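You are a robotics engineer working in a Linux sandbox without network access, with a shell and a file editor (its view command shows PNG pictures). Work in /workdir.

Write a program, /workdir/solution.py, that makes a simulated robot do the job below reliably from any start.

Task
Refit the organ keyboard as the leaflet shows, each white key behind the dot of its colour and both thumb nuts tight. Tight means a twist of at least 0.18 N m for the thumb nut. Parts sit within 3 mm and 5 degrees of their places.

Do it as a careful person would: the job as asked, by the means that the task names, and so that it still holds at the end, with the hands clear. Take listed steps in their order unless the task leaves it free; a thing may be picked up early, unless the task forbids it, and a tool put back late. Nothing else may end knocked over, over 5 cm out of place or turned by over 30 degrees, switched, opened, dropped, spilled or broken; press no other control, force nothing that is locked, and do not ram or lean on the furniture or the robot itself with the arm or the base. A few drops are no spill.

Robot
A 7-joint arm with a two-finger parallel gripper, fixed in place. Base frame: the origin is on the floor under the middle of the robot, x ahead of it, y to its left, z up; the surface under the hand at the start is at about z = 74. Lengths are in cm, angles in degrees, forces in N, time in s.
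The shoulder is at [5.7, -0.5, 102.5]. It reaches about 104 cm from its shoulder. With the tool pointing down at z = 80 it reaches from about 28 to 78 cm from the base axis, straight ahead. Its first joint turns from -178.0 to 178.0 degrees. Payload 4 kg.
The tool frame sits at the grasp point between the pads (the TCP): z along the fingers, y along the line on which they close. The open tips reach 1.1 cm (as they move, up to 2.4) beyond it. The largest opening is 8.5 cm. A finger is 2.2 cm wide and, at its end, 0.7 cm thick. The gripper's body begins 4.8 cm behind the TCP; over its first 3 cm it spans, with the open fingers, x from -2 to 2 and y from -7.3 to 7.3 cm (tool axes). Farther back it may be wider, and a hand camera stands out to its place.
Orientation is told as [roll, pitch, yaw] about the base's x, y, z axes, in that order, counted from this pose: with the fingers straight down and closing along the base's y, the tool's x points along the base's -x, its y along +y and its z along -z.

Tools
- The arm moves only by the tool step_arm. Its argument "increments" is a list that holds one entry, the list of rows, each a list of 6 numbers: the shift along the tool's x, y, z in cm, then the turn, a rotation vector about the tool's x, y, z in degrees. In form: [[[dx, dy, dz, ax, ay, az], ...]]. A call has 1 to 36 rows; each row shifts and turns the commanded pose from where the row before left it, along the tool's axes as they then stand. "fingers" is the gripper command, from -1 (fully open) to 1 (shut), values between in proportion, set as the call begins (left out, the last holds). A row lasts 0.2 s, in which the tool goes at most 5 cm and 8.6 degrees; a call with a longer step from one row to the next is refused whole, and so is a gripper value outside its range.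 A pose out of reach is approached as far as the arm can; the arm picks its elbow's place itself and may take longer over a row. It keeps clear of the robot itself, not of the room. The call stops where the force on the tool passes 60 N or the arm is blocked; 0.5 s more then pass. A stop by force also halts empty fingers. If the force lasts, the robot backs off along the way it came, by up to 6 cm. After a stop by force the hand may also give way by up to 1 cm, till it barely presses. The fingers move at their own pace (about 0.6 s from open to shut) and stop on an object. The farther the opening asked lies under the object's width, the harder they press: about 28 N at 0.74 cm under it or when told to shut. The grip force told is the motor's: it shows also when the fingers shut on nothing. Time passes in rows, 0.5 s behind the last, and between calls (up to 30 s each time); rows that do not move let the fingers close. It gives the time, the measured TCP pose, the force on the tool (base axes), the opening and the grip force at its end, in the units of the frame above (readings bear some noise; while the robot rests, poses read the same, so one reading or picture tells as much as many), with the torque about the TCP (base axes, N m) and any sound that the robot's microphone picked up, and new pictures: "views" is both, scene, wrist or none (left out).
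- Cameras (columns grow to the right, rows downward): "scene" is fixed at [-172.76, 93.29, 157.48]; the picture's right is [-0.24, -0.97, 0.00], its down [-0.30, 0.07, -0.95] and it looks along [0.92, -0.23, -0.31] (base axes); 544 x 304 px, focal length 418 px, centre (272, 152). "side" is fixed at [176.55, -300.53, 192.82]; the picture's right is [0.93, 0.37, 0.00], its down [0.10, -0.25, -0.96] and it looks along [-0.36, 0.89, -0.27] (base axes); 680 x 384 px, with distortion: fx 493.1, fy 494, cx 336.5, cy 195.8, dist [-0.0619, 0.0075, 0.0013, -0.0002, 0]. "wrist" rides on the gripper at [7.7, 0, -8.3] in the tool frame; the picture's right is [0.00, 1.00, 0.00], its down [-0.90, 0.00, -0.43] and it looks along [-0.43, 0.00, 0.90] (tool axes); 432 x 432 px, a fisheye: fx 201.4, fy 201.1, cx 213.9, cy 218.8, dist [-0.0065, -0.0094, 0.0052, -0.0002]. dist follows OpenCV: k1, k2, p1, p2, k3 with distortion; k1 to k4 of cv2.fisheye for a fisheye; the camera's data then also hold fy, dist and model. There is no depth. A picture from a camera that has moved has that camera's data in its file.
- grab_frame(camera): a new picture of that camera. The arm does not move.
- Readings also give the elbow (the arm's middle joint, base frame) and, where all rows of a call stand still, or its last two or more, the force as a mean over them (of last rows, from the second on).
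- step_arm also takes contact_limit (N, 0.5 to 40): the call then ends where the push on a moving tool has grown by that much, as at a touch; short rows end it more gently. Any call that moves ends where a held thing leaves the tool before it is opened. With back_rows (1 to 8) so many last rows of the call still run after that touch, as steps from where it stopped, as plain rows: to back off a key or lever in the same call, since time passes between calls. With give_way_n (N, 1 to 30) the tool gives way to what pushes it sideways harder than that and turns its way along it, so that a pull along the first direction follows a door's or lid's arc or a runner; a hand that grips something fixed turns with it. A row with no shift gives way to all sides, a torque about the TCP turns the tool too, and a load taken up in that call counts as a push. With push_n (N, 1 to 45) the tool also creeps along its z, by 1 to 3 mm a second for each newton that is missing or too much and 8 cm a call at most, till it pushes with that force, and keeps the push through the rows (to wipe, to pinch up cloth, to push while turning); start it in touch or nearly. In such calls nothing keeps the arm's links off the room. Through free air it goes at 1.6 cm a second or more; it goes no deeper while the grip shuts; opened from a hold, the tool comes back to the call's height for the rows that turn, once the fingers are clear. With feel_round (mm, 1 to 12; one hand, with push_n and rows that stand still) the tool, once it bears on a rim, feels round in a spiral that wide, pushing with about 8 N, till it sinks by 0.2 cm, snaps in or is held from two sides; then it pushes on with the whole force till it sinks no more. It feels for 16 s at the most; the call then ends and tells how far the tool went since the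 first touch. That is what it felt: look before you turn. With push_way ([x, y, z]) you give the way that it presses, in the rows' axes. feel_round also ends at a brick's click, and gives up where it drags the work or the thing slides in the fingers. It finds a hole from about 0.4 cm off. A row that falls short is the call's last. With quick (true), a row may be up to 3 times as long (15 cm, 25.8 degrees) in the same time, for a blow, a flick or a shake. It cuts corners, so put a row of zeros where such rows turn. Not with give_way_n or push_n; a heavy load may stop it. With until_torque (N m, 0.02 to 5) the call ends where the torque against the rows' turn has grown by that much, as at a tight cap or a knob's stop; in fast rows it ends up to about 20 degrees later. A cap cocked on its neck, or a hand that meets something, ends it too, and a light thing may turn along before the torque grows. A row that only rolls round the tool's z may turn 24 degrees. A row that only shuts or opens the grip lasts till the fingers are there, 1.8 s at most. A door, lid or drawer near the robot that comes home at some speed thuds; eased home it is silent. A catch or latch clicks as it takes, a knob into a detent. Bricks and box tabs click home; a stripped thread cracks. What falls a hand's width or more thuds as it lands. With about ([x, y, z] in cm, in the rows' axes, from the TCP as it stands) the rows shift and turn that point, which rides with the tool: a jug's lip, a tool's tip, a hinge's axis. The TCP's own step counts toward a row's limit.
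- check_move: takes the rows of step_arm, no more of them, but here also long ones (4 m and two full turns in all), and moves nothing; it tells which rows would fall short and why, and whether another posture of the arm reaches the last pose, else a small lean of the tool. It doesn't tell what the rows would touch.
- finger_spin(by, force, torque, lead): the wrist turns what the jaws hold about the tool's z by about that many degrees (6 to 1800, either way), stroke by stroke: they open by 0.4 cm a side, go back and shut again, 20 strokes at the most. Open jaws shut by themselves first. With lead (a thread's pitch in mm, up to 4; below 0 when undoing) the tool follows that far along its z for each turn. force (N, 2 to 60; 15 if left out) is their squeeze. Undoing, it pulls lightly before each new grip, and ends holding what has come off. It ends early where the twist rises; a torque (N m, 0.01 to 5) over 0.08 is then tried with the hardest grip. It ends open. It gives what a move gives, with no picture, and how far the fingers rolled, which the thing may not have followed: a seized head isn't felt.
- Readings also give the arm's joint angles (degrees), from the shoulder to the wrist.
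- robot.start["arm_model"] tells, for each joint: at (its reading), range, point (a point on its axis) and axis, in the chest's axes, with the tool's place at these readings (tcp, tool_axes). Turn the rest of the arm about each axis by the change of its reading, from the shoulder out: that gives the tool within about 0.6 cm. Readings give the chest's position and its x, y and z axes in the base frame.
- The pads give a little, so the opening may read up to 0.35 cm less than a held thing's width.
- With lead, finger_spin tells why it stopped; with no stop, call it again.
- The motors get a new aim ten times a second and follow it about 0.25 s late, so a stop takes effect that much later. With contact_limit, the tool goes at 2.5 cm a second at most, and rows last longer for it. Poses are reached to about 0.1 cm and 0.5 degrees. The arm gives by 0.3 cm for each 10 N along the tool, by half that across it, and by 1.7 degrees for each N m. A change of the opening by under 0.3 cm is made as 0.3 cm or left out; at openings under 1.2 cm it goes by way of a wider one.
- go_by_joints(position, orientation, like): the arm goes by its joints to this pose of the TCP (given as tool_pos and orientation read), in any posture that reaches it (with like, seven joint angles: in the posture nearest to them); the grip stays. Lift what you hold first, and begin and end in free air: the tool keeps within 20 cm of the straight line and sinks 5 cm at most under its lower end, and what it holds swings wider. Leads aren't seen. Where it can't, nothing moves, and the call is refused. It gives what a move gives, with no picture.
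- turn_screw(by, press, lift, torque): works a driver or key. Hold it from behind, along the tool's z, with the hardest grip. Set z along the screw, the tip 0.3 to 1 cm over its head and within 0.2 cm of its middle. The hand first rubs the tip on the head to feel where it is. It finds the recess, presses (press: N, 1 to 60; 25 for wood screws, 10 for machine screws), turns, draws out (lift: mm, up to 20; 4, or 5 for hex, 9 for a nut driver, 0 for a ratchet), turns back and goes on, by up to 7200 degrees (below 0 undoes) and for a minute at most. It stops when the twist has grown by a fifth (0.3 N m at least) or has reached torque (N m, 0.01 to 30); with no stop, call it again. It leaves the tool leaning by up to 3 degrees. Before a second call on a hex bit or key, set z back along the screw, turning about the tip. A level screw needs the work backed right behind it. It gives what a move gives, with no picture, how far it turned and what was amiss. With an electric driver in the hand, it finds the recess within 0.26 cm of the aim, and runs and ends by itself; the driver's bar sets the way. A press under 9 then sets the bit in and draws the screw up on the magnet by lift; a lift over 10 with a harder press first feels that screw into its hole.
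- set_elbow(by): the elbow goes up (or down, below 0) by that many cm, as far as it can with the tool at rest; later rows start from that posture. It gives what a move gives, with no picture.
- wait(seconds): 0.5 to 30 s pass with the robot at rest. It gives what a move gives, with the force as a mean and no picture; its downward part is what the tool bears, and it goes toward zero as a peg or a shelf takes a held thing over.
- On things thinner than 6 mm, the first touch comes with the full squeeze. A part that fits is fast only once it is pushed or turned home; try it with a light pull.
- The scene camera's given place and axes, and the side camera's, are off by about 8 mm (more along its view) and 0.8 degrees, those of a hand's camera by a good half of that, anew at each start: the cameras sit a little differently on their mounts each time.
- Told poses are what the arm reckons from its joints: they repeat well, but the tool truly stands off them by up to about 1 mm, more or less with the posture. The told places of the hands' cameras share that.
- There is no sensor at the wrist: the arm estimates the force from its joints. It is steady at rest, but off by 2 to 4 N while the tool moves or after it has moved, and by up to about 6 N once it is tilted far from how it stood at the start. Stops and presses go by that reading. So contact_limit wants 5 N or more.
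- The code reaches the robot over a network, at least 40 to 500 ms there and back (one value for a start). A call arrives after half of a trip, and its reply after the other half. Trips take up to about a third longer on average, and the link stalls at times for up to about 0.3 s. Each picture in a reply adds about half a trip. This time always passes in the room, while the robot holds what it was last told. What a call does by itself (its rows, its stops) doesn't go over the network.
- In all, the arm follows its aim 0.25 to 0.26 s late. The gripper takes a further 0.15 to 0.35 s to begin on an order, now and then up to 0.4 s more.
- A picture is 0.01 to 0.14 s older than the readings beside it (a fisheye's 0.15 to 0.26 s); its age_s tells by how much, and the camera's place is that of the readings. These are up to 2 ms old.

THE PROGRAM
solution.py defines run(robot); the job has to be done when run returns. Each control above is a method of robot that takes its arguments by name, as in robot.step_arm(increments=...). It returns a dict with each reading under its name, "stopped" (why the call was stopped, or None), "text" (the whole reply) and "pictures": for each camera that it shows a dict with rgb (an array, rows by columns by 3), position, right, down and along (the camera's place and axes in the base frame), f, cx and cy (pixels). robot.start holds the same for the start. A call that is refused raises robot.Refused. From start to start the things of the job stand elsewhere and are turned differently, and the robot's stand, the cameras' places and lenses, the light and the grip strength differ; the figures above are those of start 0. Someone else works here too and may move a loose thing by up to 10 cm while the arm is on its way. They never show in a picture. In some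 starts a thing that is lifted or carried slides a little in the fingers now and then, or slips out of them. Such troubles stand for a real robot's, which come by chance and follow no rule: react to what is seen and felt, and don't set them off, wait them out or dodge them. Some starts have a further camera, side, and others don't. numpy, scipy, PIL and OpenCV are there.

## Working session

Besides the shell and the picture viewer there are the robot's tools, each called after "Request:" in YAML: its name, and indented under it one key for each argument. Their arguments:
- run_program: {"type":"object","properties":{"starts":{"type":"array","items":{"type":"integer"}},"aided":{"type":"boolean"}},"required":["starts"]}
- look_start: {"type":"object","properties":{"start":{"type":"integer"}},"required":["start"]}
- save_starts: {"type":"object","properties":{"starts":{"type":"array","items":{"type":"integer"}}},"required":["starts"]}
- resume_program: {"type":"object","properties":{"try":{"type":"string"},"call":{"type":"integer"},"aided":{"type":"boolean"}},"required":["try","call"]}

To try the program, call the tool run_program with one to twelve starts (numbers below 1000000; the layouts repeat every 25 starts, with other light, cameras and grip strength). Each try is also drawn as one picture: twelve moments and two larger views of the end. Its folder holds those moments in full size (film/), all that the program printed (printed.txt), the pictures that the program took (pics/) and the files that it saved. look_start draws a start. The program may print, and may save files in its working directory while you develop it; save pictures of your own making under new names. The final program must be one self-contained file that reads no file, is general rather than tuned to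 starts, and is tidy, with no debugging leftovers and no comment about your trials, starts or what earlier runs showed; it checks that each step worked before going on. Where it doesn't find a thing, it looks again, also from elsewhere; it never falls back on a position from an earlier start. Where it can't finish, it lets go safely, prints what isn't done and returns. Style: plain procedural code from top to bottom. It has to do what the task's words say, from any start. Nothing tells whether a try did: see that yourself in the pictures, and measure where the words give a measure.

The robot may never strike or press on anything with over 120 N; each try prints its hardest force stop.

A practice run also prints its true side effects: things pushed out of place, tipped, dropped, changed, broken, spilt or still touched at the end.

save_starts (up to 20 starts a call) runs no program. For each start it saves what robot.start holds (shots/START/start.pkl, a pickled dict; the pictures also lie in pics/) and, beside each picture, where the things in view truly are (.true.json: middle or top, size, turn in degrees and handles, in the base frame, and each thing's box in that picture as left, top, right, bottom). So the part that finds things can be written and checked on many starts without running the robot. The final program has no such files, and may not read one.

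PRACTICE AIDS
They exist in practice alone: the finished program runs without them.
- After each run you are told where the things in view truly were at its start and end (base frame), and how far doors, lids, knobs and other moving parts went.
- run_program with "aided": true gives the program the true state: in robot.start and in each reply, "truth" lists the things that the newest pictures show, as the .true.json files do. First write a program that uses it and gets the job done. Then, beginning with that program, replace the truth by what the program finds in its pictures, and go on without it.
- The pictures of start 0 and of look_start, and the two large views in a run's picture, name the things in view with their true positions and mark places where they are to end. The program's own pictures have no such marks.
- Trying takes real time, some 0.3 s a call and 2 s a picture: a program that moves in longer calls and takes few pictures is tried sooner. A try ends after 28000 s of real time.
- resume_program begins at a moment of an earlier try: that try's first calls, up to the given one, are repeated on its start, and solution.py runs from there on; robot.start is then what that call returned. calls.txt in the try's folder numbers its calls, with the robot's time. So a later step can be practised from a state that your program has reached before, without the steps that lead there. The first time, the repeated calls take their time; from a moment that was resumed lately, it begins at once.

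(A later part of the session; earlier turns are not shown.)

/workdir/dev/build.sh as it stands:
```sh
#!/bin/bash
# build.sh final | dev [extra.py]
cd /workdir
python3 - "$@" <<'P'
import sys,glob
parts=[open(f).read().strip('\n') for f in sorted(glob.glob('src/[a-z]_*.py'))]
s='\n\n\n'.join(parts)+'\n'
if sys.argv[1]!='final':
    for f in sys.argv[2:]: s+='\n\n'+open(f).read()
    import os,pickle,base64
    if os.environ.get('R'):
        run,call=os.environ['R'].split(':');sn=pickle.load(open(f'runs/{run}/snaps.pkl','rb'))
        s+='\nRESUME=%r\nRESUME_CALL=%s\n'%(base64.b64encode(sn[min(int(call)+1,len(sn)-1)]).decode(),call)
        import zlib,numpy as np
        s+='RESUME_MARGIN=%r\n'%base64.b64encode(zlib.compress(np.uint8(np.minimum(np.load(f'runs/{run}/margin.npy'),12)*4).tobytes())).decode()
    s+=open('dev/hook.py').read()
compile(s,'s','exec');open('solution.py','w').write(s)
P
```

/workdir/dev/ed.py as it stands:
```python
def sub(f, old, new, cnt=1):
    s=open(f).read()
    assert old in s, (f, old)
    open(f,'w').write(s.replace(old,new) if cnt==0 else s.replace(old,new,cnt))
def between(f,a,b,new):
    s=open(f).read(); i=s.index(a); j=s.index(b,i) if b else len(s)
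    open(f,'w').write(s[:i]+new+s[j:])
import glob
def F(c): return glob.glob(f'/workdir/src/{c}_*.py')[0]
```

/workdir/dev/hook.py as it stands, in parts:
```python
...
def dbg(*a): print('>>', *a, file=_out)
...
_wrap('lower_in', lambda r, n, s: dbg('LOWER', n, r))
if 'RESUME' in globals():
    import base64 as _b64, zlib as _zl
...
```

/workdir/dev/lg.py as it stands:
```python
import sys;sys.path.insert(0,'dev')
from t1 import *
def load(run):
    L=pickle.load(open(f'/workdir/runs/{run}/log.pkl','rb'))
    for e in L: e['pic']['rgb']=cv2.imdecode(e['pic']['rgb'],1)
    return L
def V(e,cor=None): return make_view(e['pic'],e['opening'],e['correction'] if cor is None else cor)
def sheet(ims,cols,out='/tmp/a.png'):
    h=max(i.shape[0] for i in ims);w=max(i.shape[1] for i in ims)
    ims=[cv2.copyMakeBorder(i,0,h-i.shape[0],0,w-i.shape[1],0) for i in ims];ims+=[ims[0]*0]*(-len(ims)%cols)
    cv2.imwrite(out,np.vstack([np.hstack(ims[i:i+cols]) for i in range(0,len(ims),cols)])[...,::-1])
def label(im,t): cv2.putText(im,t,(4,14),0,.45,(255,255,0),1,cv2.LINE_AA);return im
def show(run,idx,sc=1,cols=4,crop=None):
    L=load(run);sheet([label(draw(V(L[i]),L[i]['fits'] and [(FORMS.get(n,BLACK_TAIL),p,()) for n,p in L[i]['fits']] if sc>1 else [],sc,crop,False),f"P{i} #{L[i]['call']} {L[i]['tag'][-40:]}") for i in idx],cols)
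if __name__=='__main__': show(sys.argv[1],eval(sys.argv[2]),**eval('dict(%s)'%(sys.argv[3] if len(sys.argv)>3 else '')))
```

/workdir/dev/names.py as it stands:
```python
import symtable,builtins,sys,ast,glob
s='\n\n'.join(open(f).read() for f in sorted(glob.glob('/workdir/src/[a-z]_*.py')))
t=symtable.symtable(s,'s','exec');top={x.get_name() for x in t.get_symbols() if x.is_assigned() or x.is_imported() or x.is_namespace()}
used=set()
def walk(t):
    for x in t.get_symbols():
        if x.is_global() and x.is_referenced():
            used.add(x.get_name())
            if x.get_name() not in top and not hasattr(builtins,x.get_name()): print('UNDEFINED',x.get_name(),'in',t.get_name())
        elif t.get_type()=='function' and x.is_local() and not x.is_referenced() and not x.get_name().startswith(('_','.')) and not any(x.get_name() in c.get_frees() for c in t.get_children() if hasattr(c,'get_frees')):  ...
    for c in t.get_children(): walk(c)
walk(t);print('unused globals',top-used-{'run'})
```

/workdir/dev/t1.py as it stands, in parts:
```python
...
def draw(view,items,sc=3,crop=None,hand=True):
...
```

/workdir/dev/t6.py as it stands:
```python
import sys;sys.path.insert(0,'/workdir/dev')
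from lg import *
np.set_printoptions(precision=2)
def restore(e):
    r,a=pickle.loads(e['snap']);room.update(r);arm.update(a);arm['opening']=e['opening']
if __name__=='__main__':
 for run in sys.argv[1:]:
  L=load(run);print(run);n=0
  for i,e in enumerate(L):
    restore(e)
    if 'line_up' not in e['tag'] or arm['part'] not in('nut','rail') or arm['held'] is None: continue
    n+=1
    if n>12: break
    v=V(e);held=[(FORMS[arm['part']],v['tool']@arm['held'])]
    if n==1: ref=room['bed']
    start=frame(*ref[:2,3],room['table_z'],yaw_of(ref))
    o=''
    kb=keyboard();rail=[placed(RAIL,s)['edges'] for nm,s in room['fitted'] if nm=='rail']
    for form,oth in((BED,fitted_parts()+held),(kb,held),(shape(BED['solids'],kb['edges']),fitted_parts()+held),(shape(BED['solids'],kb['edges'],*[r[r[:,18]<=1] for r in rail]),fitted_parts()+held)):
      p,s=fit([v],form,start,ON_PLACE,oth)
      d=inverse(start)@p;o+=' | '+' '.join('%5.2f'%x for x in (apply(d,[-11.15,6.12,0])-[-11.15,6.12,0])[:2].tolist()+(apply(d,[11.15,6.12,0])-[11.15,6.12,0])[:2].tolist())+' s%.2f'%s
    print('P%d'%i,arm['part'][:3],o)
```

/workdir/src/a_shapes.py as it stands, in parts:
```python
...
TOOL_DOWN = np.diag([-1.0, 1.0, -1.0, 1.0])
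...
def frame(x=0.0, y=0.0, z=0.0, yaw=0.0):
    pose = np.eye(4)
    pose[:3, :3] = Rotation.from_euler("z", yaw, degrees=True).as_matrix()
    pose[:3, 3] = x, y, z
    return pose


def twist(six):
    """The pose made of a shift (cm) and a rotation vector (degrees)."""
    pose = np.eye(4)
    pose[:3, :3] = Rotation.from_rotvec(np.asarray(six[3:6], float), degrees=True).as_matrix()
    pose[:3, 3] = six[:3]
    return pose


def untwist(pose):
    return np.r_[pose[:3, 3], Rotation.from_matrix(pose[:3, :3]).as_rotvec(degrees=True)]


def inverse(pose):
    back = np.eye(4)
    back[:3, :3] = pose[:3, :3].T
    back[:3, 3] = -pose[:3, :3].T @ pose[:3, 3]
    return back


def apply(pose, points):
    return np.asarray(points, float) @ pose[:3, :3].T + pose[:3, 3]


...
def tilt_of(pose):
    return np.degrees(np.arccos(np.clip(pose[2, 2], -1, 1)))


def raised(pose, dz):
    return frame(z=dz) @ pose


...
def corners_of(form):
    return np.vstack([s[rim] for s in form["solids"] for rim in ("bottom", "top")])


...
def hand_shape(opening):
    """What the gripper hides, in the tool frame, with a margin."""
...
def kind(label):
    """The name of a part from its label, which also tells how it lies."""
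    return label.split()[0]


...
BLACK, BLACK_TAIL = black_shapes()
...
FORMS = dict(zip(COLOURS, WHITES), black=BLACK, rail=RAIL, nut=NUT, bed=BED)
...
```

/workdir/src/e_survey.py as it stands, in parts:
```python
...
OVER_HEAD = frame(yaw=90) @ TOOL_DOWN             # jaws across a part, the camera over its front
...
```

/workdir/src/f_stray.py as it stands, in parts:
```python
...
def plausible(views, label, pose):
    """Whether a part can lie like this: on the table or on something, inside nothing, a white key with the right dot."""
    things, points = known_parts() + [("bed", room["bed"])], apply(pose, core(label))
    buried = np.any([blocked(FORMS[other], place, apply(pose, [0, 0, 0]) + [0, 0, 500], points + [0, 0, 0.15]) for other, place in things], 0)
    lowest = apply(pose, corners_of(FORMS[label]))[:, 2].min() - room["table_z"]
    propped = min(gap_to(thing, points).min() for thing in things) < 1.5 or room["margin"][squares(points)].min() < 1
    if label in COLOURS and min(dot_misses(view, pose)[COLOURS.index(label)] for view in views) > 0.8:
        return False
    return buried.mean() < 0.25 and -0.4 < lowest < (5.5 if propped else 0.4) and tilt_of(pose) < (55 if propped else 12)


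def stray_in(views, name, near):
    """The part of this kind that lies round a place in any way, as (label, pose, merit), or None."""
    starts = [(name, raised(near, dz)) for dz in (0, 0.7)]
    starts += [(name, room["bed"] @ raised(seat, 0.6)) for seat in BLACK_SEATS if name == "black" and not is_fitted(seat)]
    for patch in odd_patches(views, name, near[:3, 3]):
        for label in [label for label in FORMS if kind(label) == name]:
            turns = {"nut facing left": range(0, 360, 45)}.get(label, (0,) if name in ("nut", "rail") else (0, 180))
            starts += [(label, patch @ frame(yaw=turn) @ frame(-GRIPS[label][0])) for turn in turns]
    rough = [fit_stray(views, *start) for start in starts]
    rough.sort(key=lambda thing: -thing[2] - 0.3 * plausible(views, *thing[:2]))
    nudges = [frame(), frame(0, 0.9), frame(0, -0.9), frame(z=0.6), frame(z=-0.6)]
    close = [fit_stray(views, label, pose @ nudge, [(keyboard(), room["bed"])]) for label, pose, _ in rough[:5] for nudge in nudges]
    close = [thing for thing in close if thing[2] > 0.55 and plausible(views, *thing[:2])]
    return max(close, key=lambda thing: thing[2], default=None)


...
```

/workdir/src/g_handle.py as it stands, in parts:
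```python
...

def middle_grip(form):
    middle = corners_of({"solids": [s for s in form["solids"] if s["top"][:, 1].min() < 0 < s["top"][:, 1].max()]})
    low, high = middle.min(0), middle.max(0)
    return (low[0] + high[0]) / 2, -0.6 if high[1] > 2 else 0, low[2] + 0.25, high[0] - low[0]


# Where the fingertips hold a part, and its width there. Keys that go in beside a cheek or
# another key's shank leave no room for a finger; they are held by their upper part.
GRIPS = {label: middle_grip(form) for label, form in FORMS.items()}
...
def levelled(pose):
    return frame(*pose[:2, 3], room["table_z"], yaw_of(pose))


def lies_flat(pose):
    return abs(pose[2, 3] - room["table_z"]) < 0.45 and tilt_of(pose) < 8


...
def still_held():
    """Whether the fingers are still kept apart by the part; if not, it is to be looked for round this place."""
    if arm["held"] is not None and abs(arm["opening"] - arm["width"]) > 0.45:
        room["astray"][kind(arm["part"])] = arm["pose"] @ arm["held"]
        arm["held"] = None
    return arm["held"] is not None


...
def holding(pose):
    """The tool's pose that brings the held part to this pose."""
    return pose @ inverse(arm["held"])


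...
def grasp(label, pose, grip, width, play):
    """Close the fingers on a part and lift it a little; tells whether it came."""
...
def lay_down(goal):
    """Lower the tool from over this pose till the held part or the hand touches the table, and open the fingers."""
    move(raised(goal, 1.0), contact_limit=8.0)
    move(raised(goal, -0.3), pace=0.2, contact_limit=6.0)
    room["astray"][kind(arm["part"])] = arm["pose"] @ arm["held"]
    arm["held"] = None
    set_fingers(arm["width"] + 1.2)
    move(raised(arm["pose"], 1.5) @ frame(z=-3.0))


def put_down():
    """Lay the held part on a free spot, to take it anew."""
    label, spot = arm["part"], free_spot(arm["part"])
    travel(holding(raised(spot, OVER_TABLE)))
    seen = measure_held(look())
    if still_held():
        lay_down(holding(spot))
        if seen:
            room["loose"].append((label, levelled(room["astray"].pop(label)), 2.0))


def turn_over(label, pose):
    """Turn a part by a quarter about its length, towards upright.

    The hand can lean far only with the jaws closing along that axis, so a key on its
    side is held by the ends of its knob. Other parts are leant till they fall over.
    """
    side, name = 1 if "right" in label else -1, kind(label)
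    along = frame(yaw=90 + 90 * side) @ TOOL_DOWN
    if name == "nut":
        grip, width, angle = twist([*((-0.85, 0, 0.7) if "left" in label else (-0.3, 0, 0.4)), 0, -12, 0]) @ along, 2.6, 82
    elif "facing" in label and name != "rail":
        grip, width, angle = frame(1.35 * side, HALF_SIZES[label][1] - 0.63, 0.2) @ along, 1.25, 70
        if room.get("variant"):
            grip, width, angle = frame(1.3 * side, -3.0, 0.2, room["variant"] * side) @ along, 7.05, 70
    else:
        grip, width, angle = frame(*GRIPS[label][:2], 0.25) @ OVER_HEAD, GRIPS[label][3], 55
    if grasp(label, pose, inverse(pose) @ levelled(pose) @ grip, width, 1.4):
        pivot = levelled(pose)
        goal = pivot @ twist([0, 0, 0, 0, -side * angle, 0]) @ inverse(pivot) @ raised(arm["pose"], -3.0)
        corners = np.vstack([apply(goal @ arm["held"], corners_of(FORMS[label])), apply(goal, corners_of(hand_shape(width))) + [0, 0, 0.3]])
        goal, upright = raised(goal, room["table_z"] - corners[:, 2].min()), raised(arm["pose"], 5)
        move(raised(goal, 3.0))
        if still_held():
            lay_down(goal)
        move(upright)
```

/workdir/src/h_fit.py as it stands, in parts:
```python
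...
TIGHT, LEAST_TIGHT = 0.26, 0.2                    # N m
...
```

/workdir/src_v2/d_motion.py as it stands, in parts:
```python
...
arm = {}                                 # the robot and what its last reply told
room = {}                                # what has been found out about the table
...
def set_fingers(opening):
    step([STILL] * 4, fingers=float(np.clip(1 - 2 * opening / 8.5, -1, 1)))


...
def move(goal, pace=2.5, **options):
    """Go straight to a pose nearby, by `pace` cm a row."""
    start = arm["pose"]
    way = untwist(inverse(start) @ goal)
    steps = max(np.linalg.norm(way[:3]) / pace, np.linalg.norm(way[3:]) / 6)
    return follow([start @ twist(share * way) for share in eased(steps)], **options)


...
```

```bash
cd /workdir && python3 dev/t7.py 024_start9:4,6,7; grep -n -A14 'VARIANT' runs/024_start9/trace.txt | cut -c1-170 | tail -12;  grep -n -A22 'VARIANT' runs/024_start9/trace.txt | grep -o 'P[0-9]*' | head -3
```

```text
start9 4 P24 4s black -> black [ 54.67 -28.19  74.01] y-177 t1 m0.84 err 0.1 
start9 6 P32 4s black -> black facing right [ 52.92 -27.97  74.14] y-172 t1 m0.62 err 0.6 
start9 7 P37 4s black -> black [ 53.22 -27.98  73.98] y-172 t1 m0.82 err 0.2 
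155-  #181 t=375 turn_over/grasp/grasp/travel/swing p=[ 52.72 -25.61  89.05] pol=[-29.  53.  27.  -0.  -0.] w=8.53 F=[-0.7  0.1  0.2] j3,7=-11,21  
156-  #182 t=377 turn_over/grasp/grasp/travel/swing p=[ 56.92 -25.27  89.14] pol=[-26.  57.  26.   0.   0.] w=8.53 F=[ 0.2 -1.6 -1.1] j3,7=-11,21  
157-  #183 t=378 turn_over/grasp/grasp/travel/swing p=[ 57.   -25.38  82.98] pol=[-26.  57.  27.  -0.   0.] w=8.53 F=[-1.1 -0.1  0. ] j3,7=-10,21  
158-  #184 t=381 turn_over/grasp/grasp/move p=[ 56.88 -25.4   78.71] pol=[-27.  57.  27.  -0.   0.] w=8.53 F=[-0.8 -1.1  0.3] j3,7=-9,20  
159-  #185 t=382 turn_over/grasp/grasp/close_look/look P22 p=[ 56.97 -25.31  78.73] pol=[-26.  57.  27.  -0.   0.] w=8.53 F=[-0.8 -1.2  0.4] j3,7=-9,20  
160-  #186 t=383 turn_over/grasp/grasp/move p=[ 56.94 -25.37  77.9 ] pol=[-26.  57.  27.   0.  -0.] w=8.53 F=[ 0.2  0.7 -0.2] j3,7=-9,20  
161-  #187 t=385 turn_over/grasp/grasp/move p=[ 56.85 -25.36  75.97] pol=[-27.  57.  27.  -0.   0.] w=8.53 F=[ 0.9 -0.3 -1.2] j3,7=-10,20  
162-  #188 t=387 turn_over/grasp/grasp/set_fingers p=[ 56.84 -25.38  76.01] pol=[-27.  57.  28.  -0.   0.] w=6.80 F=[ 0.5 -0.1 -1.4] j3,7=-10,20  
163-  #189 t=389 turn_over/grasp/grasp/move p=[ 56.92 -25.37  79.03] pol=[-26.  57.  27.  -0.   0.] w=6.80 F=[-0.2 -0.2 -0.7] j3,7=-11,20  
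164-  #190 t=390 turn_over/grasp/look P23 p=[ 56.89 -25.38  78.97] pol=[-27.  57.  27.  -0.   0.] w=6.80 F=[-0.1 -0.2 -0.7] j3,7=-11,20  
165-  #191 t=394 turn_over/move p=[ 54.29 -25.45  80.07] pol=[-28.  55.  28.  33. -62.] w=6.80 F=[ 0.9  2.5 -3.3] j3,7=-44,45  
166-  #192 t=395 turn_over/lay_down/move p=[ 54.31 -25.34  78.04] pol=[-28.  55.  29.  33. -62.] w=6.80 F=[ 1.2  3.  -3.5] j3,7=-43,48  
P22
P23
```

View /tmp/a.png

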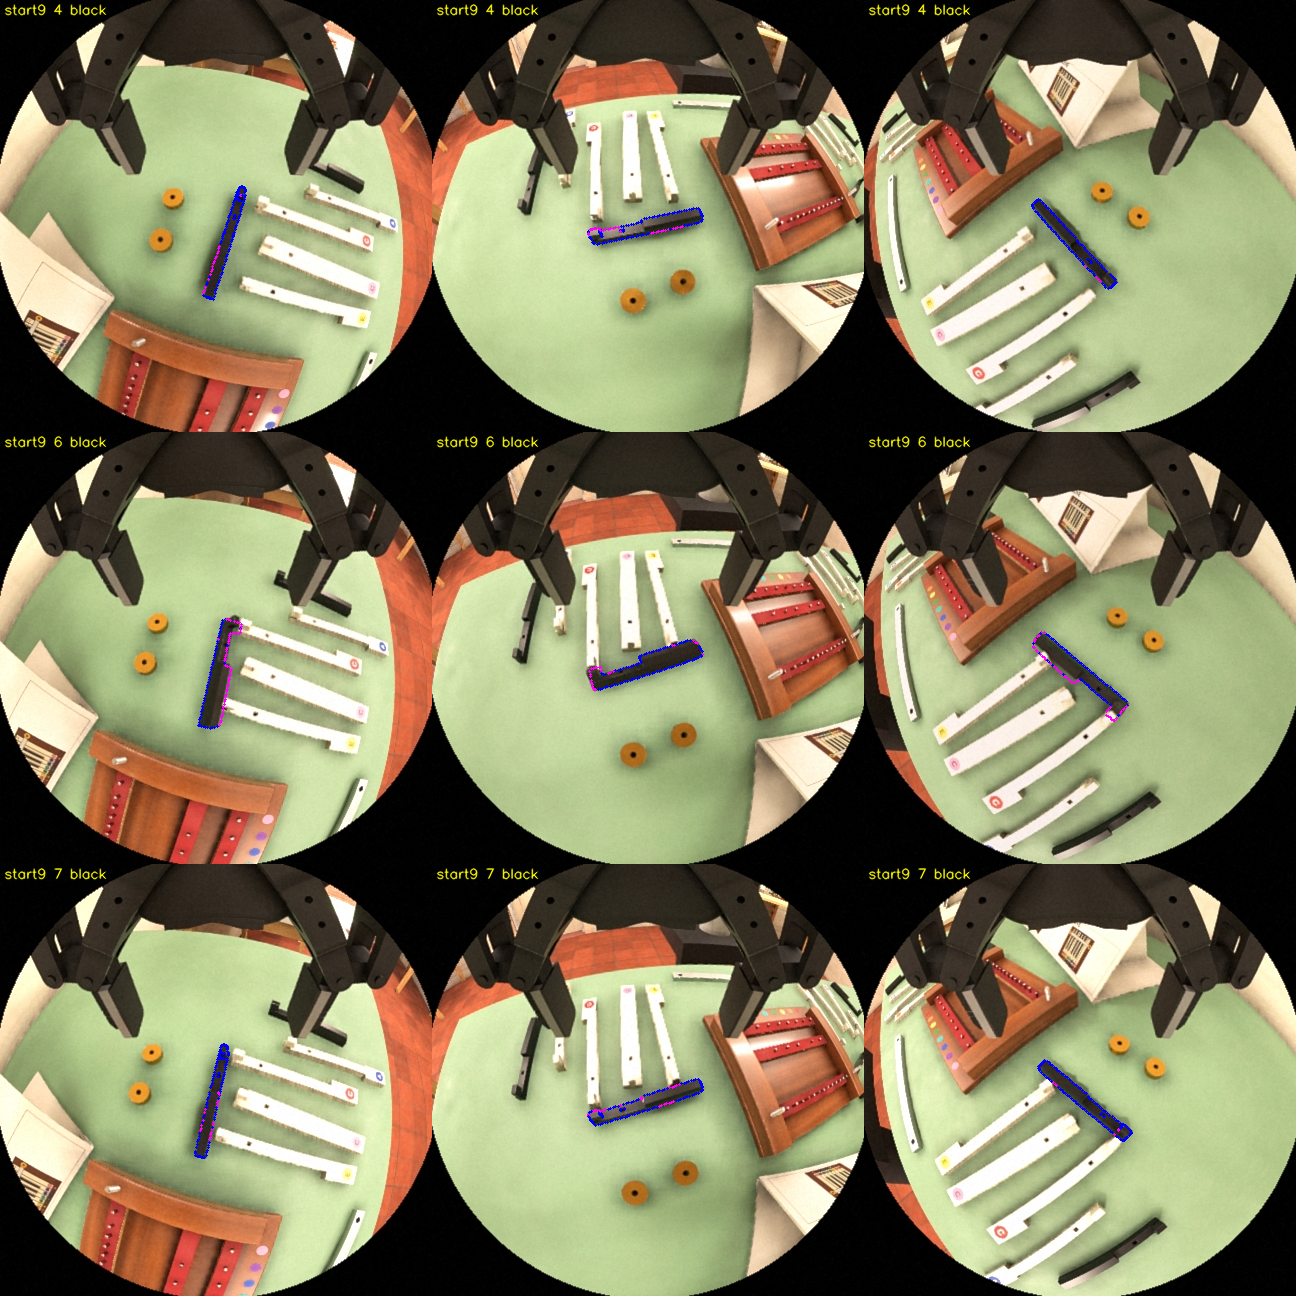

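```bash
cd /workdir && python3 - <<'E'
import sys;sys.path.insert(0,'dev')
from ed import *
sub(F('g'),'return abs(pose[2, 3] - room["table_z"]) < 0.45 and tilt_of(pose) < 8','return pose[2, 3] - room["table_z"] < 0.45 and tilt_of(pose) < 8')
sub(F('g'),'''    set_fingers(arm["width"] + 1.2)
    move(raised(arm["pose"], 1.5) @ frame(z=-3.0))
''','''    set_fingers(arm["width"] + 1.2)
''')
sub(F('g'),'''        lay_down(holding(spot))
''','''        lay_down(holding(spot))
        move(arm["pose"] @ frame(z=-4.0))
''')
between(F('g'),'def turn_over',None,'''def turn_over(label, pose):
    """Turn a part by a quarter about its length, towards upright.

    The hand can lean far only with the jaws closing along that axis, which a nut and a black
    key's raised part allow. Other parts are leant by their top till they fall over.
    """
    side, name = 1 if "right" in label else -1, kind(label)
    along = inverse(pose) @ levelled(pose)
    jaws = frame(yaw=90 + 90 * side) @ TOOL_DOWN
    if name == "nut":
        grip, width, angle = along @ twist([*((-0.85, 0, 0.7) if "left" in label else (-0.3, 0, 0.4)), 0, -12, 0]) @ jaws, 2.6, 82
    elif label.startswith("black facing"):
        grip, width, angle = along @ frame(1.3 * side, -3.0, 0.2) @ jaws, 6.85, 70
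    else:
        low, high = middle_of(FORMS[label])
        grip, width, angle = frame(*GRIPS[label][:2], high[2] - 0.6) @ OVER_HEAD, GRIPS[label][3], 55
    if grasp(label, pose, grip, width, 1.4):
        pivot = levelled(pose)
        goal = pivot @ twist([0, 0, 0, 0, -side * angle, 0]) @ inverse(pivot) @ raised(arm["pose"], -3.0)
        corners = np.vstack([apply(goal @ arm["held"], corners_of(FORMS[label])), apply(goal, corners_of(hand_shape(width))) + [0, 0, 0.3]])
        goal, upright = raised(goal, room["table_z"] - corners[:, 2].min()), raised(arm["pose"], 5)
        move(raised(goal, 3.0))
        if still_held():
            lay_down(goal)
            move(frame(*(-3.5 * goal[:2, 2]), 2.5 if angle > 60 else 0.1) @ arm["pose"], pace=0.8)
        move(upright)
''')
between(F('g'),'def middle_grip','# Where the fingertips','''def middle_of(form):
    """The lowest and highest coordinates of those solids of a shape that cross its middle."""
    corners = corners_of({"solids": [s for s in form["solids"] if s["top"][:, 1].min() < 0 < s["top"][:, 1].max()]})
    return corners.min(0), corners.max(0)


def middle_grip(form):
    low, high = middle_of(form)
    return (low[0] + high[0]) / 2, -0.6 if high[1] > 2 else 0, low[2] + 0.25, high[0] - low[0]


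''')
sub(F('g'),'''        low, high = middle_of(FORMS[label])
        grip, width, angle = frame(*GRIPS[label][:2], high[2] - 0.6)''','''        grip, width, angle = frame(*GRIPS[label][:2], middle_of(FORMS[label])[1][2] - 0.6)''')
sub(F('f'),'nudges = [frame(), frame(0, 0.9), frame(0, -0.9), frame(z=0.6), frame(z=-0.6)]','nudges = [frame()] + [twist(way * np.array(six)) for way in (-1, 1) for six in ([0, 0.9, 0, 0, 0, 0], [0, 0, 0.6, 0, 0, 0], [-0.4, 0, 0, 0, 30, 0])]')
sub(F('f'),'tilt_of(pose) < (55 if propped else 12)','tilt_of(pose) < (55 if propped or label == "nut" else 12)')
s=open('dev/hook.py').read()
s=s.replace("if 'RESUME' in globals():","""if 'INJECT' in globals():
    _rng = []; _budget = [None]; _pick0 = pick_up; _follow0 = follow; _done = {}
    def pick_up(label, pose):
        if not _rng: _rng.append(np.random.default_rng(int(abs(arm['joints'][0]) * 1000) + SEED))
        r = _pick0(label, pose); k = len(room['fitted'])
        _budget[0] = int(_rng[0].uniform(4, 85)) if r and _done.get(k, 0) < (2 if kind(label) in ('nut', 'rail') else 1) and _rng[0].random() < INJECT.get(kind(label), INJECT['white']) else None
        return r
    def follow(poses, **o):
        if arm['held'] is None: _budget[0] = None
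        if _budget[0] is None or o.get('contact_limit') == 8.0: return _follow0(poses, **o)
        if _budget[0] >= len(poses):
            _budget[0] -= len(poses); return _follow0(poses, **o)
        k, _budget[0] = _budget[0], None; n = len(room['fitted']); _done[n] = _done.get(n, 0) + 1
        if k: _follow0(poses[:k], **o)
        dbg('INJECT', arm['part'], 'in bed frame', untwist(inverse(room['bed']) @ arm['pose'] @ arm['held']).round(1))
        _follow0(poses[k:k + 4], fingers=1 - 2 * (arm['width'] + 0.5) / 8.5)
        set_fingers(arm['width'] + 0.9)
        return False
if 'RESUME' in globals():""")
open('dev/hook.py','w').write(s)
E
echo 'INJECT = dict(white=0.6, black=0.7, rail=0.8, nut=0.8); SEED = 1' > dev/inj.py; python3 dev/names.py | grep -v 'unused local'; python3 dev/t7.py 024_start9:6; dev/build.sh dev dev/inj.py
```

```text
unused globals {'middle_grip', 'ROLLS', 'white_shape'}
start9 6 P32 4s black -> black facing right [ 53.06 -27.97  74.22] y-172 t13 m0.62 err 0.5 
```

Request:
run_program:
  starts: [12,13,14,15]
  aided: true

```text
start 12: the program ran to its end; ended at 2773 s after 1221 calls; force stops 0; side effects: none; picture: runs/025_start12/film.png
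truly, at the start (base frame, cm): key bed middle [49.1, 37.9, 77.0], turned 36.0 degrees; red dot key middle [65.3, 9.2, 75.2], turned -43.0 degrees; orange dot key middle [31.1, 41.7, 75.2], turned -45.0 degrees; yellow dot key middle [52.1, 20.0, 75.2], turned -45.0 degrees; green dot key middle [20.3, 55.2, 75.2], turned -38.0 degrees; teal dot key middle [24.5, 42.4, 75.2], turned -36.0 degrees; blue dot key middle [68.9, 5.7, 75.2], turned -38.0 degrees; purple dot key middle [21.8, 48.4, 75.2], turned -50.0 degrees; pink dot key middle [59.6, 13.4, 75.2], turned -54.0 degrees; black key middle [35.7, 57.5, 75.2], turned 52.0 degrees; black key middle [45.2, 63.4, 75.2], turned 50.0 degrees; black key middle [79.0, 2.7, 75.2], turned -44.0 degrees; black key middle [20.0, 68.6, 75.2], turned -40.0 degrees; black key middle [68.1, 26.1, 75.2], turned -138.0 degrees; key rail middle [32.5, 22.1, 74.5], turned -46.0 degrees; thumb nut middle [72.1, 33.4, 74.7], turned -131.0 degrees
truly, at the end (base frame, cm): key bed middle [49.0, 37.9, 77.0], turned 36.0 degrees; red dot key middle [41.9, 33.7, 77.7], turned 36.0 degrees; orange dot key middle [43.8, 35.1, 77.7], turned 36.0 degrees; yellow dot key middle [45.7, 36.4, 77.7], turned 36.0 degrees; green dot key middle [47.5, 37.8, 77.7], turned 36.0 degrees; teal dot key middle [49.5, 39.2, 77.7], turned 36.0 degrees; blue dot key middle [51.4, 40.6, 77.7], turned 36.0 degrees; purple dot key middle [53.2, 42.0, 77.7], turned 36.0 degrees; pink dot key middle [55.2, 43.4, 77.7], turned 36.0 degrees; black key middle [41.3, 36.1, 77.7], turned 36.0 degrees; black key middle [51.2, 43.4, 77.7], turned 36.0 degrees; black key middle [46.9, 40.3, 77.7], turned 36.0 degrees; black key middle [43.5, 37.8, 77.7],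 turned 36.0 degrees; black key middle [49.0, 41.8, 77.7], turned 36.0 degrees; key rail middle [45.4, 42.8, 78.3], turned 36.0 degrees; thumb nut middle [53.8, 14.7, 75.2], turned -26.0 degrees
Stopped: no loose nut part was found.
Not fitted: nut
cpu 170.087997063

start 13: the program ran to its end; ended at 1889 s after 750 calls; force stops 0; side effects: none; picture: runs/025_start13/film.png
truly, at the start (base frame, cm): key bed middle [43.5, 36.5, 77.0], turned -33.0 degrees; red dot key middle [54.7, 7.2, 75.2], turned -42.0 degrees; orange dot key middle [24.0, 41.7, 75.2], turned -45.0 degrees; yellow dot key middle [46.6, 14.7, 75.2], turned -42.0 degrees; green dot key middle [18.4, 60.3, 75.2], turned -37.0 degrees; teal dot key middle [18.8, 43.9, 75.2], turned -38.0 degrees; blue dot key middle [58.8, 4.7, 75.2], turned -46.0 degrees; purple dot key middle [17.3, 50.4, 75.2], turned -46.0 degrees; pink dot key middle [50.4, 10.3, 75.2], turned -41.0 degrees; black key middle [30.4, 56.1, 75.2], turned 51.0 degrees; black key middle [42.0, 61.6, 75.2], turned 56.0 degrees; black key middle [76.6, 9.6, 75.2], turned -78.0 degrees; black key middle [15.0, 68.9, 75.2], turned 159.0 degrees; black key middle [64.0, 23.1, 75.2], turned -136.0 degrees; key rail middle [31.0, 22.5, 74.5], turned -59.0 degrees; thumb nut middle [68.7, 37.8, 74.7], turned -47.0 degrees
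truly, at the end (base frame, cm): key bed middle [43.5, 36.6, 77.0], turned -33.0 degrees; red dot key middle [37.1, 41.7, 77.7], turned -33.0 degrees; orange dot key middle [39.0, 40.5, 77.7], turned -33.0 degrees; yellow dot key middle [41.0, 39.2, 77.7], turned -33.0 degrees; green dot key middle [42.9, 37.9, 77.7], turned -33.0 degrees; teal dot key middle [44.9, 36.6, 77.7], turned -33.0 degrees; blue dot key middle [46.9, 35.4, 77.7], turned -33.0 degrees; purple dot key middle [48.9, 34.1, 77.7], turned -33.0 degrees; pink dot key middle [50.8, 32.8, 77.7], turned -33.0 degrees; black key middle [44.9, 39.4, 77.7], turned -33.0 degrees; black key middle [41.4, 41.6, 77.7], turned -33.0 degrees; black key middle [47.2, 37.9, 77.7], turned -33.0 degrees; black key middle [39.1, 43.2, 77.7], turned -33.0 degrees; black key middle [49.4, 36.5, 77.7], turned -33.0 degrees; key rail middle [46.8, 41.8, 78.3], turned 147.0 degrees; thumb nut middle [56.2, 35.7, 79.5], turned -57.0 degrees
The keyboard is refitted and both thumb nuts are tight.
cpu 66.503369631

start 14: the program ran to its end; ended at 2208 s after 939 calls; force stops 0; side effects: none; picture: runs/025_start14/film.png
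truly, at the start (base frame, cm): key bed middle [40.7, 40.3, 77.0], turned -45.0 degrees; red dot key middle [55.0, 14.4, 75.2], turned -43.0 degrees; orange dot key middle [25.6, 49.7, 75.2], turned -35.0 degrees; yellow dot key middle [49.1, 24.0, 75.2], turned -45.0 degrees; green dot key middle [14.7, 63.0, 75.2], turned -45.0 degrees; teal dot key middle [16.2, 50.2, 75.2], turned -43.0 degrees; blue dot key middle [58.8, 11.6, 75.2], turned -46.0 degrees; purple dot key middle [15.8, 56.5, 75.2], turned -47.0 degrees; pink dot key middle [48.9, 17.4, 75.2], turned -46.0 degrees; black key middle [36.1, 70.1, 75.2], turned 33.0 degrees; black key middle [27.1, 68.8, 75.2], turned 34.0 degrees; black key middle [72.8, 10.4, 75.2], turned -22.0 degrees; black key middle [5.7, 62.0, 75.2], turned -50.0 degrees; black key middle [65.9, 27.0, 75.2], turned -146.0 degrees; key rail middle [25.9, 29.8, 74.5], turned -46.0 degrees; thumb nut middle [66.7, 37.0, 74.7], turned -156.0 degrees
truly, at the end (base frame, cm): key bed middle [40.8, 40.3, 77.0], turned -45.0 degrees; red dot key middle [35.5, 46.7, 77.7], turned -45.0 degrees; orange dot key middle [37.2, 45.0, 77.7], turned -45.0 degrees; yellow dot key middle [38.8, 43.4, 77.7], turned -45.0 degrees; green dot key middle [40.5, 41.7, 77.7], turned -45.0 degrees; teal dot key middle [42.2, 40.1, 77.7], turned -45.0 degrees; blue dot key middle [43.8, 38.4, 77.7], turned -45.0 degrees; purple dot key middle [45.5, 36.7, 77.7], turned -45.0 degrees; pink dot key middle [47.2, 35.1, 77.7], turned -45.0 degrees; black key middle [46.6, 39.0, 77.7], turned -45.0 degrees; black key middle [44.6, 40.9, 77.7], turned -45.0 degrees; black key middle [39.8, 45.7, 77.7], turned -45.0 degrees; black key middle [37.8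, 47.6, 77.7], turned -45.0 degrees; black key middle [42.8, 42.8, 77.7], turned -45.0 degrees; key rail middle [45.1, 44.7, 78.3], turned -45.0 degrees; thumb nut middle [37.2, 52.5, 79.5], turned -124.0 degrees
The keyboard is refitted and both thumb nuts are tight.
cpu 88.34403051299999

start 15: the program ran to its end; ended at 2952 s after 1362 calls; force stops 0; side effects: none; picture: runs/025_start15/film.png
truly, at the start (base frame, cm): key bed middle [46.8, -5.0, 77.0], turned -87.0 degrees; red dot key middle [41.5, -33.6, 75.2], turned -92.0 degrees; orange dot key middle [43.4, 11.4, 75.2], turned -89.0 degrees; yellow dot key middle [40.4, -21.6, 75.2], turned -86.0 degrees; green dot key middle [40.6, 29.5, 75.2], turned -89.0 degrees; teal dot key middle [38.4, 17.8, 75.2], turned -96.0 degrees; blue dot key middle [43.8, -38.2, 75.2], turned -90.0 degrees; purple dot key middle [42.1, 24.9, 75.2], turned -93.0 degrees; pink dot key middle [41.1, -27.6, 75.2], turned -82.0 degrees; black key middle [55.1, 23.2, 75.2], turned 3.0 degrees; black key middle [63.5, 11.5, 75.2], turned 26.0 degrees; black key middle [42.1, -45.9, 75.2], turned -84.0 degrees; black key middle [36.8, 36.2, 75.2], turned -110.0 degrees; black key middle [55.8, -26.8, 75.2], turned 165.0 degrees; key rail middle [30.7, -3.9, 74.5], turned 102.0 degrees; thumb nut middle [63.9, -24.2, 74.7], turned -124.0 degrees
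truly, at the end (base frame, cm): key bed middle [46.8, -5.0, 77.0], turned -87.0 degrees; red dot key middle [47.1, 3.3, 77.7], turned -87.0 degrees; orange dot key middle [47.2, 0.9, 77.7], turned -87.0 degrees; yellow dot key middle [47.3, -1.4, 77.7], turned -87.0 degrees; green dot key middle [47.5, -3.8, 77.7], turned -87.0 degrees; teal dot key middle [47.7, -6.1, 77.7], turned -86.0 degrees; blue dot key middle [47.8, -8.5, 77.7], turned -87.0 degrees; purple dot key middle [48.0, -10.8, 77.7], turned -86.0 degrees; pink dot key middle [48.1, -13.1, 77.7], turned -87.0 degrees; black key middle [50.1, -7.1, 77.7], turned -87.0 degrees; black key middle [49.9, -4.4, 77.7], turned -87.0 degrees; black key middle [49.5, 2.5, 77.7], turned -86.0 degrees; black key middle [50.3, -9.8, 77.7], turned -86.0 degrees; black key middle [49.6, -0.3, 77.7], turned -86.0 degrees; key rail middle [52.8, -4.6, 78.3], turned 93.0 degrees; thumb nut middle [52.3, 6.4, 80.1], turned -95.0 degrees
Stopped: the nut part could not be fitted.
Not fitted: nut, nut
cpu 209.74288109600002
```

```bash
cd /workdir; cat > dev/ev.sh <<'E'
#!/bin/bash
# ev.sh RUN : unusual events
awk '/^  #/{match($0,/#[0-9]+/);c=substr($0,RSTART,RLENGTH); if(match($0,/ P[0-9]+ /))p=substr($0,RSTART+1,RLENGTH-2); if($0~/left the tool/)print c,"LEFT"; if($0~/passed 60|blocked/)print c,$0} /^>> /{print c,p,$0}' /workdir/runs/$1/trace.txt | grep -vE '>> (ends|bed True|held .* True|PARTS|CAL True|PICK .* True|LOWER .* True|SEATED .* True|SEATED .* 0.00|INSPECT \[\]|GRIP [a-z]* \[0. 0. 0.\] 1.5|TIGHT True|held .*(facing|overturned|LOST))' | sed 's/near \[[^]]*\]//; s/np.float64//; s/array//; s/>> //; s/  */ /g; s/in bed frame//' | awk '/INSTALLED/{if(n)print "   -> " $NF; n=0; next}{n=1;print}' | cut -c1-130
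E
chmod +x dev/ev.sh; for s in 12 13; do echo == $s; dev/ev.sh 025_start$s; done
```

```text
== 12
#63 P20 GRIP orange [ 0. -2. 0.] 1.5
#78 P22 INJECT orange  [-22.4 34.9 3.4 -0. -0.3 134.3]
#81 P23 PUT
#89 P26 STRAY orange ('orange', ([10.67, 53.01, 73.92]), (174.6), 'tilt 0 share 0.90')
   -> orange
#259 LEFT
#259 P65 LOWER pink False
#267 P68 STRAY pink ('pink', ([59.52, 13.4 , 73.93]), (9.1), 'tilt 0 share 0.86')
#280 P70 INJECT pink  [ 2.3 -0.3 6. -0.4 0. -0.6]
#282 P70 LOWER pink False
#296 P73 STRAY pink ('pink facing right', ([55.54, 43.38, 77.47]), (36.1), 'tilt 16 share 0.89')
#296 P73 GRIP pink facing right [0. 0. 0.85] 1.5
#317 P76 PUT
#325 P79 STRAY pink ('pink facing right', ([61.81, 11.08, 74.02]), (41.5), 'tilt 6 share 0.67')
#341 P80 TURNED pink facing right
#350 P83 STRAY pink ('pink', ([60.88, 10.25, 73.96]), (41.5), 'tilt 1 share 0.85')
   -> pink
#419 P97 INJECT black  [ -5.7 41.4 3.5 0.8 0.5 -76.1]
#422 P98 PUT
#430 P101 STRAY black ('black', ([19.91, 65.22, 73.91]), (-37.3), 'tilt 1 share 0.89')
   -> black
#484 P112 LOWER black False
#492 P113 PUT
#501 LEFT
#501 P114 PICK black False
#509 P117 STRAY black ('black', ([30.51, 54.25, 73.99]), (64.7), 'tilt 1 share 0.91')
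#522 P119 INJECT black  [-0.3 1.2 6.1 -0. -0.2 -0.3]
#525 P120 LOWER black False
#533 P123 STRAY black ('black', ([48.02, 38.55, 77.6 ]), (36.0), 'tilt 6 share 0.74')
   -> black
#610 P144 INJECT black  [ 3.7 -21.6 3.7 -0.2 0.8 166. ]
#612 P144 LOWER black False
#620 P147 STRAY black ('black facing left', ([69.07, 23.98, 73.97]), (-172.5), 'tilt 2 share 0.96')
#620 P147 GRIP black facing left [0. 0. 0.] 1.5
#638 P150 PUT
#646 P153 STRAY black ('black facing left', ([59.06, 10.66, 73.96]), (176.3), 'tilt 2 share 0.91')
#661 P154 TURNED black facing left
#669 P157 STRAY black ('black', ([57.88, 10.86, 74.01]), (176.6), 'tilt 1 share 0.87')
   -> black
#779 P182 INJECT nut  [ 1.3 -18.6 0.9 0.1 0.1 -147.9]
#783 P182 PUT
#789 P183 NOT THERE nut share 0.17
#789 P183 PICK nut False
#797 P186 STRAY nut ('nut', ([60.3 , 23.76, 73.91]), (-107.1), 'tilt 3 share 0.74')
#806 LEFT
#806 P187 PICK nut False
#814 P190 STRAY nut None
#833 P193 PUT
   -> nut
#896 P208 INJECT nut  [ 0.5 -18. 3.5 0.3 0.7 105.9]
#898 P208 LOWER nut False
#906 P211 STRAY nut ('nut overturned', ([62.82, 24.46, 73.81]), (1.8), 'tilt 2 share 0.77')
#906 P211 GRIP nut overturned [0. 0. 0.] 1.5
#927 P214 PUT
#935 P217 STRAY nut ('nut overturned', ([54.64, 15.21, 73.83]), (1.7), 'tilt 3 share 0.74')
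#951 P218 TURNED nut overturned
#960 P221 STRAY nut None
#965 P222 NOT THERE nut share 0.18
#965 P222 PICK nut False
#973 P225 STRAY nut None
#1002 P235 STRAY nut None
#1015 P238 STRAY nut None
#1023 P241 STRAY nut None
#1035 P244 STRAY nut None
#1043 P247 STRAY nut None
#1064 P255 NOT THERE nut share 0.23
#1064 P255 PICK nut False
#1072 P258 STRAY nut None
#1091 P265 NOT THERE nut share 0.23
#1091 P265 PICK nut False
#1099 P268 STRAY nut None
#1126 P277 STRAY nut None
#1139 P280 STRAY nut None
#1147 P283 STRAY nut None
#1159 P286 STRAY nut None
#1167 P289 STRAY nut None
#1191 P299 STRAY nut None
#1198 P302 STRAY nut None
#1205 P305 STRAY nut None
#1212 P308 STRAY nut None
#1219 P311 STRAY nut None
== 13
#139 P38 INJECT green  [-1.2 0.8 4.4 -0.1 -0.2 0. ]
#142 P39 LOWER green False
#154 P42 STRAY green ('green', ([42.9 , 37.67, 76.4 ]), (-33.2), 'tilt 3 share 0.87')
   -> green
#217 P55 NOT THERE purple share 0.05
#217 P55 PICK purple False
#225 P58 STRAY purple ('purple', ([14.96, 42.5 , 73.85]), (-46.5), 'tilt 2 share 0.84')
#238 P60 INJECT purple  [-27.4 -11.2 3.6 -0. 0.1 59. ]
#240 P60 LOWER purple False
#248 P63 STRAY purple ('purple facing left', ([12.69, 41.59, 73.62]), (25.7), 'tilt 4 share 0.83')
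#248 P63 GRIP purple facing left [0. 0. 0.] 1.5
#268 P66 PUT
#276 P69 STRAY purple ('purple facing left', ([17.17, 49.83, 73.65]), (-177.5), 'tilt 5 share 0.83')
#292 P70 TURNED purple facing left
#301 P73 STRAY purple ('purple', ([16.13, 49.75, 73.87]), (-174.6), 'tilt 0 share 0.86')
   -> purple
#347 P83 INJECT pink  [8.2 0.8 3.9 0.2 0.1 0.1]
#350 P84 LOWER pink False
#362 P87 STRAY pink ('pink', ([50.75, 32.54, 76.35]), (-33.0), 'tilt 2 share 0.92')
   -> pink
#376 P89 INJECT black  [ -39.3 6.1 3.5 -0.2 0.2 -168.3]
#379 P90 PUT
#388 P93 STRAY black ('black', ([13.17, 61.21, 73.9 ]), (156.5), 'tilt 1 share 0.89')
   -> black
#438 P103 PUT
#442 P104 NOT THERE black share 0.52
#442 P104 PICK black False
#450 P107 STRAY black ('black', ([20.62, 52.01, 73.92]), (75.1), 'tilt 0 share 0.86')
   -> black
#530 P124 PUT
   -> black
#611 P141 INJECT rail  [ 0. 5.9 7.4 -0.6 0.2 -90.1]
#614 P142 LOWER rail False
#628 P145 STRAY rail ('rail', ([46.65, 41.63, 77.64]), (56.6), 'tilt 1 share 0.86')
   -> rail
#654 P149 PUT
#673 P152 INJECT nut  [-11.2 6.1 7.6 -0.2 -0. 29.8]
#676 P153 LOWER nut False
#688 P156 STRAY nut ('nut', ([37.47, 47.61, 79.3 ]), (0.3), 'tilt 1 share 0.72')
   -> nut
```

```bash
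cd /workdir && for s in 14 15; do echo == $s; dev/ev.sh 025_start$s | head -95; done
```

```text
== 14
#43 P14 NOT THERE red share 0.37
#43 P14 PICK red False
#51 P17 STRAY red ('red', ([58.25, 17.85, 73.87]), (-43.3), 'tilt 0 share 0.97')
   -> red
#127 P34 INJECT yellow  [-3.4 0.8 4.9 0.1 -0.1 -0. ]
#130 P35 LOWER yellow False
#144 P38 STRAY yellow ('yellow', ([38.69, 43.4 , 76.42]), (-44.3), 'tilt 0 share 0.90')
   -> yellow
#239 LEFT
#239 P58 INJECT purple  [-17.1 -3.7 5.1 -0. 0. 13.7]
#241 P58 LOWER purple False
#249 P61 STRAY purple ('purple', ([24.75, 50.35, 73.9 ]), (-30.9), 'tilt 1 share 0.99')
   -> purple
#331 P81 INJECT black  [-7.2 1.5 5.7 -0.2 -0.4 -0.1]
#333 P81 LOWER black False
#347 P84 STRAY black ('black facing left', ([37.83, 46.67, 77.5 ]), (135.5), 'tilt 36 share 0.65')
#347 P84 GRIP black facing left [0. 0. 0.] 0.7
#355 P85 NOT THERE black facing left share 0.40
#355 P85 PICK black facing left False
#369 P88 STRAY black ('black', ([44.47, 40.71, 76.42]), (-43.5), 'tilt 15 share 0.61')
#369 P88 GRIP black [0. 0. 0.] 0.7
#377 P89 NOT THERE black share 0.51
#377 P89 PICK black False
#391 P92 STRAY black ('black', ([44.5 , 40.59, 76.24]), (-44.5), 'tilt 5 share 0.58')
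#391 P92 GRIP black [0. 0. 0.85] 1.5
#399 P93 NOT THERE black share 0.35
#399 P93 PICK black False
#413 P96 STRAY black ('black facing left', ([38.87, 46.2 , 77.31]), (-44.4), 'tilt 32 share 0.68')
#413 P96 GRIP black facing left [0. 0. 0.] 0.7
#421 P97 NOT THERE black facing left share 0.35
#421 P97 PICK black facing left False
#435 P100 STRAY black ('black', ([46.52, 38.87, 76.62]), (-44.1), 'tilt 15 share 0.57')
#435 P100 GRIP black [0. 0. 0.85] 1.5
#443 P101 NOT THERE black share 0.26
#443 P101 PICK black False
#457 P104 STRAY black ('black facing right', ([37.77, 45.68, 77.64]), (-41.9), 'tilt 10 share 0.66')
#457 P104 GRIP black facing right [0. 0. 0.3] 1.5
#479 P107 PUT
#487 P110 STRAY black ('black facing right', ([53.26, 19.32, 73.89]), (97.4), 'tilt 1 share 0.94')
#502 P111 TURNED black facing right
#510 P114 STRAY black ('black', ([53.74, 18.46, 73.98]), (94.8), 'tilt 0 share 0.93')
#522 LEFT
#522 P116 LOWER black False
#530 P119 STRAY black ('black', ([54.67, 18.2 , 73.97]), (98.4), 'tilt 1 share 0.92')
   -> black
#645 P143 PUT
   -> black
#692 P152 PUT
#709 P155 INJECT black  [ 4.9 1.4 5.8 -0.4 0. 0.1]
#711 P155 LOWER black False
#725 P158 STRAY black ('black', ([45.58, 37.88, 77.6 ]), (-43.9), 'tilt 8 share 0.71')
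   -> black
#830 P186 NOT THERE nut share 0.44
#830 P186 PICK nut False
#842 P189 STRAY nut ('nut', ([66.6 , 37.23, 73.92]), (1.9), 'tilt 4 share 0.82')
   -> nut
#891 P197 INJECT nut  [ 31.2 3.2 3.4 -4. 3.7 -65.2]
#893 P197 LOWER nut False
#901 P200 STRAY nut ('nut', ([55.54, 18.09, 73.92]), (0.9), 'tilt 5 share 0.82')
   -> nut
== 15
#103 P28 NOT THERE yellow share 0.16
#103 P28 PICK yellow False
#111 P31 STRAY yellow ('yellow', ([ 46.13, -22.81, 73.89]), (-85.4), 'tilt 1 share 0.95')
#111 P31 GRIP yellow [ 0. -2. 0.] 0.7
#130 P34 PUT
   -> yellow
#202 P49 INJECT teal  [ 1.2 0.8 6. -0. 0.1 -0.1]
#205 P50 LOWER teal False
#219 P53 STRAY teal ('teal', ([47.79, -6.01, 76.36]), (-86.3), 'tilt 0 share 0.92')
   -> teal
#237 P56 INJECT blue  [ 3.5 0.8 5.9 0. -0.1 0. ]
#240 P57 LOWER blue False
#254 P60 STRAY blue ('blue', ([47.93, -8.36, 76.38]), (-86.8), 'tilt 1 share 0.83')
   -> blue
#267 P62 INJECT purple  [-30.1 -2.9 3.6 -0.5 0. -6.6]
#269 P62 LOWER purple False
#277 P65 STRAY purple ('purple', ([42. , 26.02, 73.85]), (-87.7), 'tilt 0 share 0.91')
   -> purple
#463 LEFT
#463 P105 PICK black False
#471 P108 STRAY black ('black', ([36.4 , 35.44, 73.87]), (-103.8), 'tilt 1 share 0.84')
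#483 P110 INJECT black  [ -40.5 -9.3 3.5 -0. 0.5 -138.6]
#485 P110 LOWER black False
#493 P113 STRAY black ('black', ([35.76, 35.01, 73.89]), (135.1), 'tilt 1 share 0.93')
   -> black
#577 P130 INJECT nut  [-11.1 6.2 7.3 0.1 0. -25.3]
#579 P130 LOWER nut False
#591 P133 STRAY nut None
#607 P135 INJECT nut  [ 27. 0.5 3.5 0. 0.2 -117.7]
#609 P135 LOWER nut False
#617 P138 STRAY nut ('nut', ([ 46.5 , -32.99, 73.95]), (1.2), 'tilt 8 share 0.77')
#643 P144 LOWER nut False
#649 P145 PUT
#649 P145 GRIP nut [0. 0. 0.] 0.7
#654 P146 NOT THERE nut share 0.23
#654 P146 PICK nut False
#666 P149 STRAY nut None
#693 P158 NOT THERE nut share 0.00
#693 P158 PICK nut False
#705 P161 STRAY nut None
#739 P172 STRAY nut None
#752 P175 STRAY nut None
#765 P178 STRAY nut None
#778 P181 STRAY nut None
#791 P184 STRAY nut None
#817 P193 NOT THERE nut share 0.12
#817 P193 PICK nut False
#831 P196 STRAY nut None
#856 P204 NOT THERE nut share 0.00
#856 P204 PICK nut False
#868 P207 STRAY nut None
#876 P208 NOT THERE nut share 0.00
#876 P208 PICK nut False
#888 P211 STRAY nut None
#915 P220 NOT THERE nut share 0.05
#915 P220 PICK nut False
#927 P223 STRAY nut None
#954 P232 NOT THERE nut share 0.05
#954 P232 PICK nut False
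#966 P235 STRAY nut None
#993 P244 NOT THERE nut share 0.02
#993 P244 PICK nut False
#1005 P247 STRAY nut None
#1032 P256 NOT THERE nut share 0.07
#1032 P256 PICK nut False
#1044 P259 STRAY nut None
#1071 P268 NOT THERE nut share 0.07
#1071 P268 PICK nut False
#1083 P271 STRAY nut None
#1110 P280 NOT THERE nut share 0.00
#1110 P280 PICK nut False
#1122 P283 STRAY nut None
#1156 P294 STRAY nut None
#1169 P297 STRAY nut None
#1182 P300 STRAY nut None
#1195 P303 STRAY nut None
#1208 P306 STRAY nut None
#1228 P314 GRIP nut [0. 0. 0.] 0.7
#1234 P315 NOT THERE nut share 0.14
#1234 P315 PICK nut False
#1248 P318 STRAY nut None
#1282 P329 STRAY nut None
#1295 P332 STRAY nut None
#1308 P335 STRAY nut None
#1321 P338 STRAY nut None
#1334 P341 STRAY nut None
#1354 P349 GRIP nut [0. 0. 0.] 0.7
#1360 P350 NOT THERE nut share 0.09
#1360 P350 PICK nut False
```

```bash
cd /workdir && python3 - <<'E'
import sys;sys.path.insert(0,'/workdir/dev')
from lg import *
A=load('025_start12');B=load('025_start15');C=load('025_start14')
def im(L,i,crop=(86,110,346,370)): return label(draw(V(L[i]),[(FORMS.get(n,BLACK_TAIL),p,()) for n,p in L[i]['fits'] if n!='top'],2,crop,False)[::1,::1],f"P{i}")
sheet([cv2.resize(x,(400,400)) for x in [im(A,i) for i in (219,220,221,222,188,189,190,187)]+[im(B,i) for i in (131,132,133,146)]+[im(C,i) for i in (186,82,83,84)]],4)
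E
grep -E 'PARTS' runs/025_start12/trace.txt | tail -3 | cut -c1-200; grep -E 'PARTS' runs/025_start15/trace.txt | tail -5 | cut -c1-200
```

```text
>> PARTS [('nut', 33.3, 40.4, 0.4, 0.5)]
>> PARTS []
>> PARTS []
>> PARTS [('nut', 54.9, 12.6, 0.5, 0.3)]
>> PARTS []
>> PARTS [('nut', 58.2, -1.4, 0.0, 0.3)]
>> PARTS [('black', 49.1, -70.3, 90.0, 0.5)]
>> PARTS [('nut', 58.2, -1.3, 0.1, 0.3)]
```

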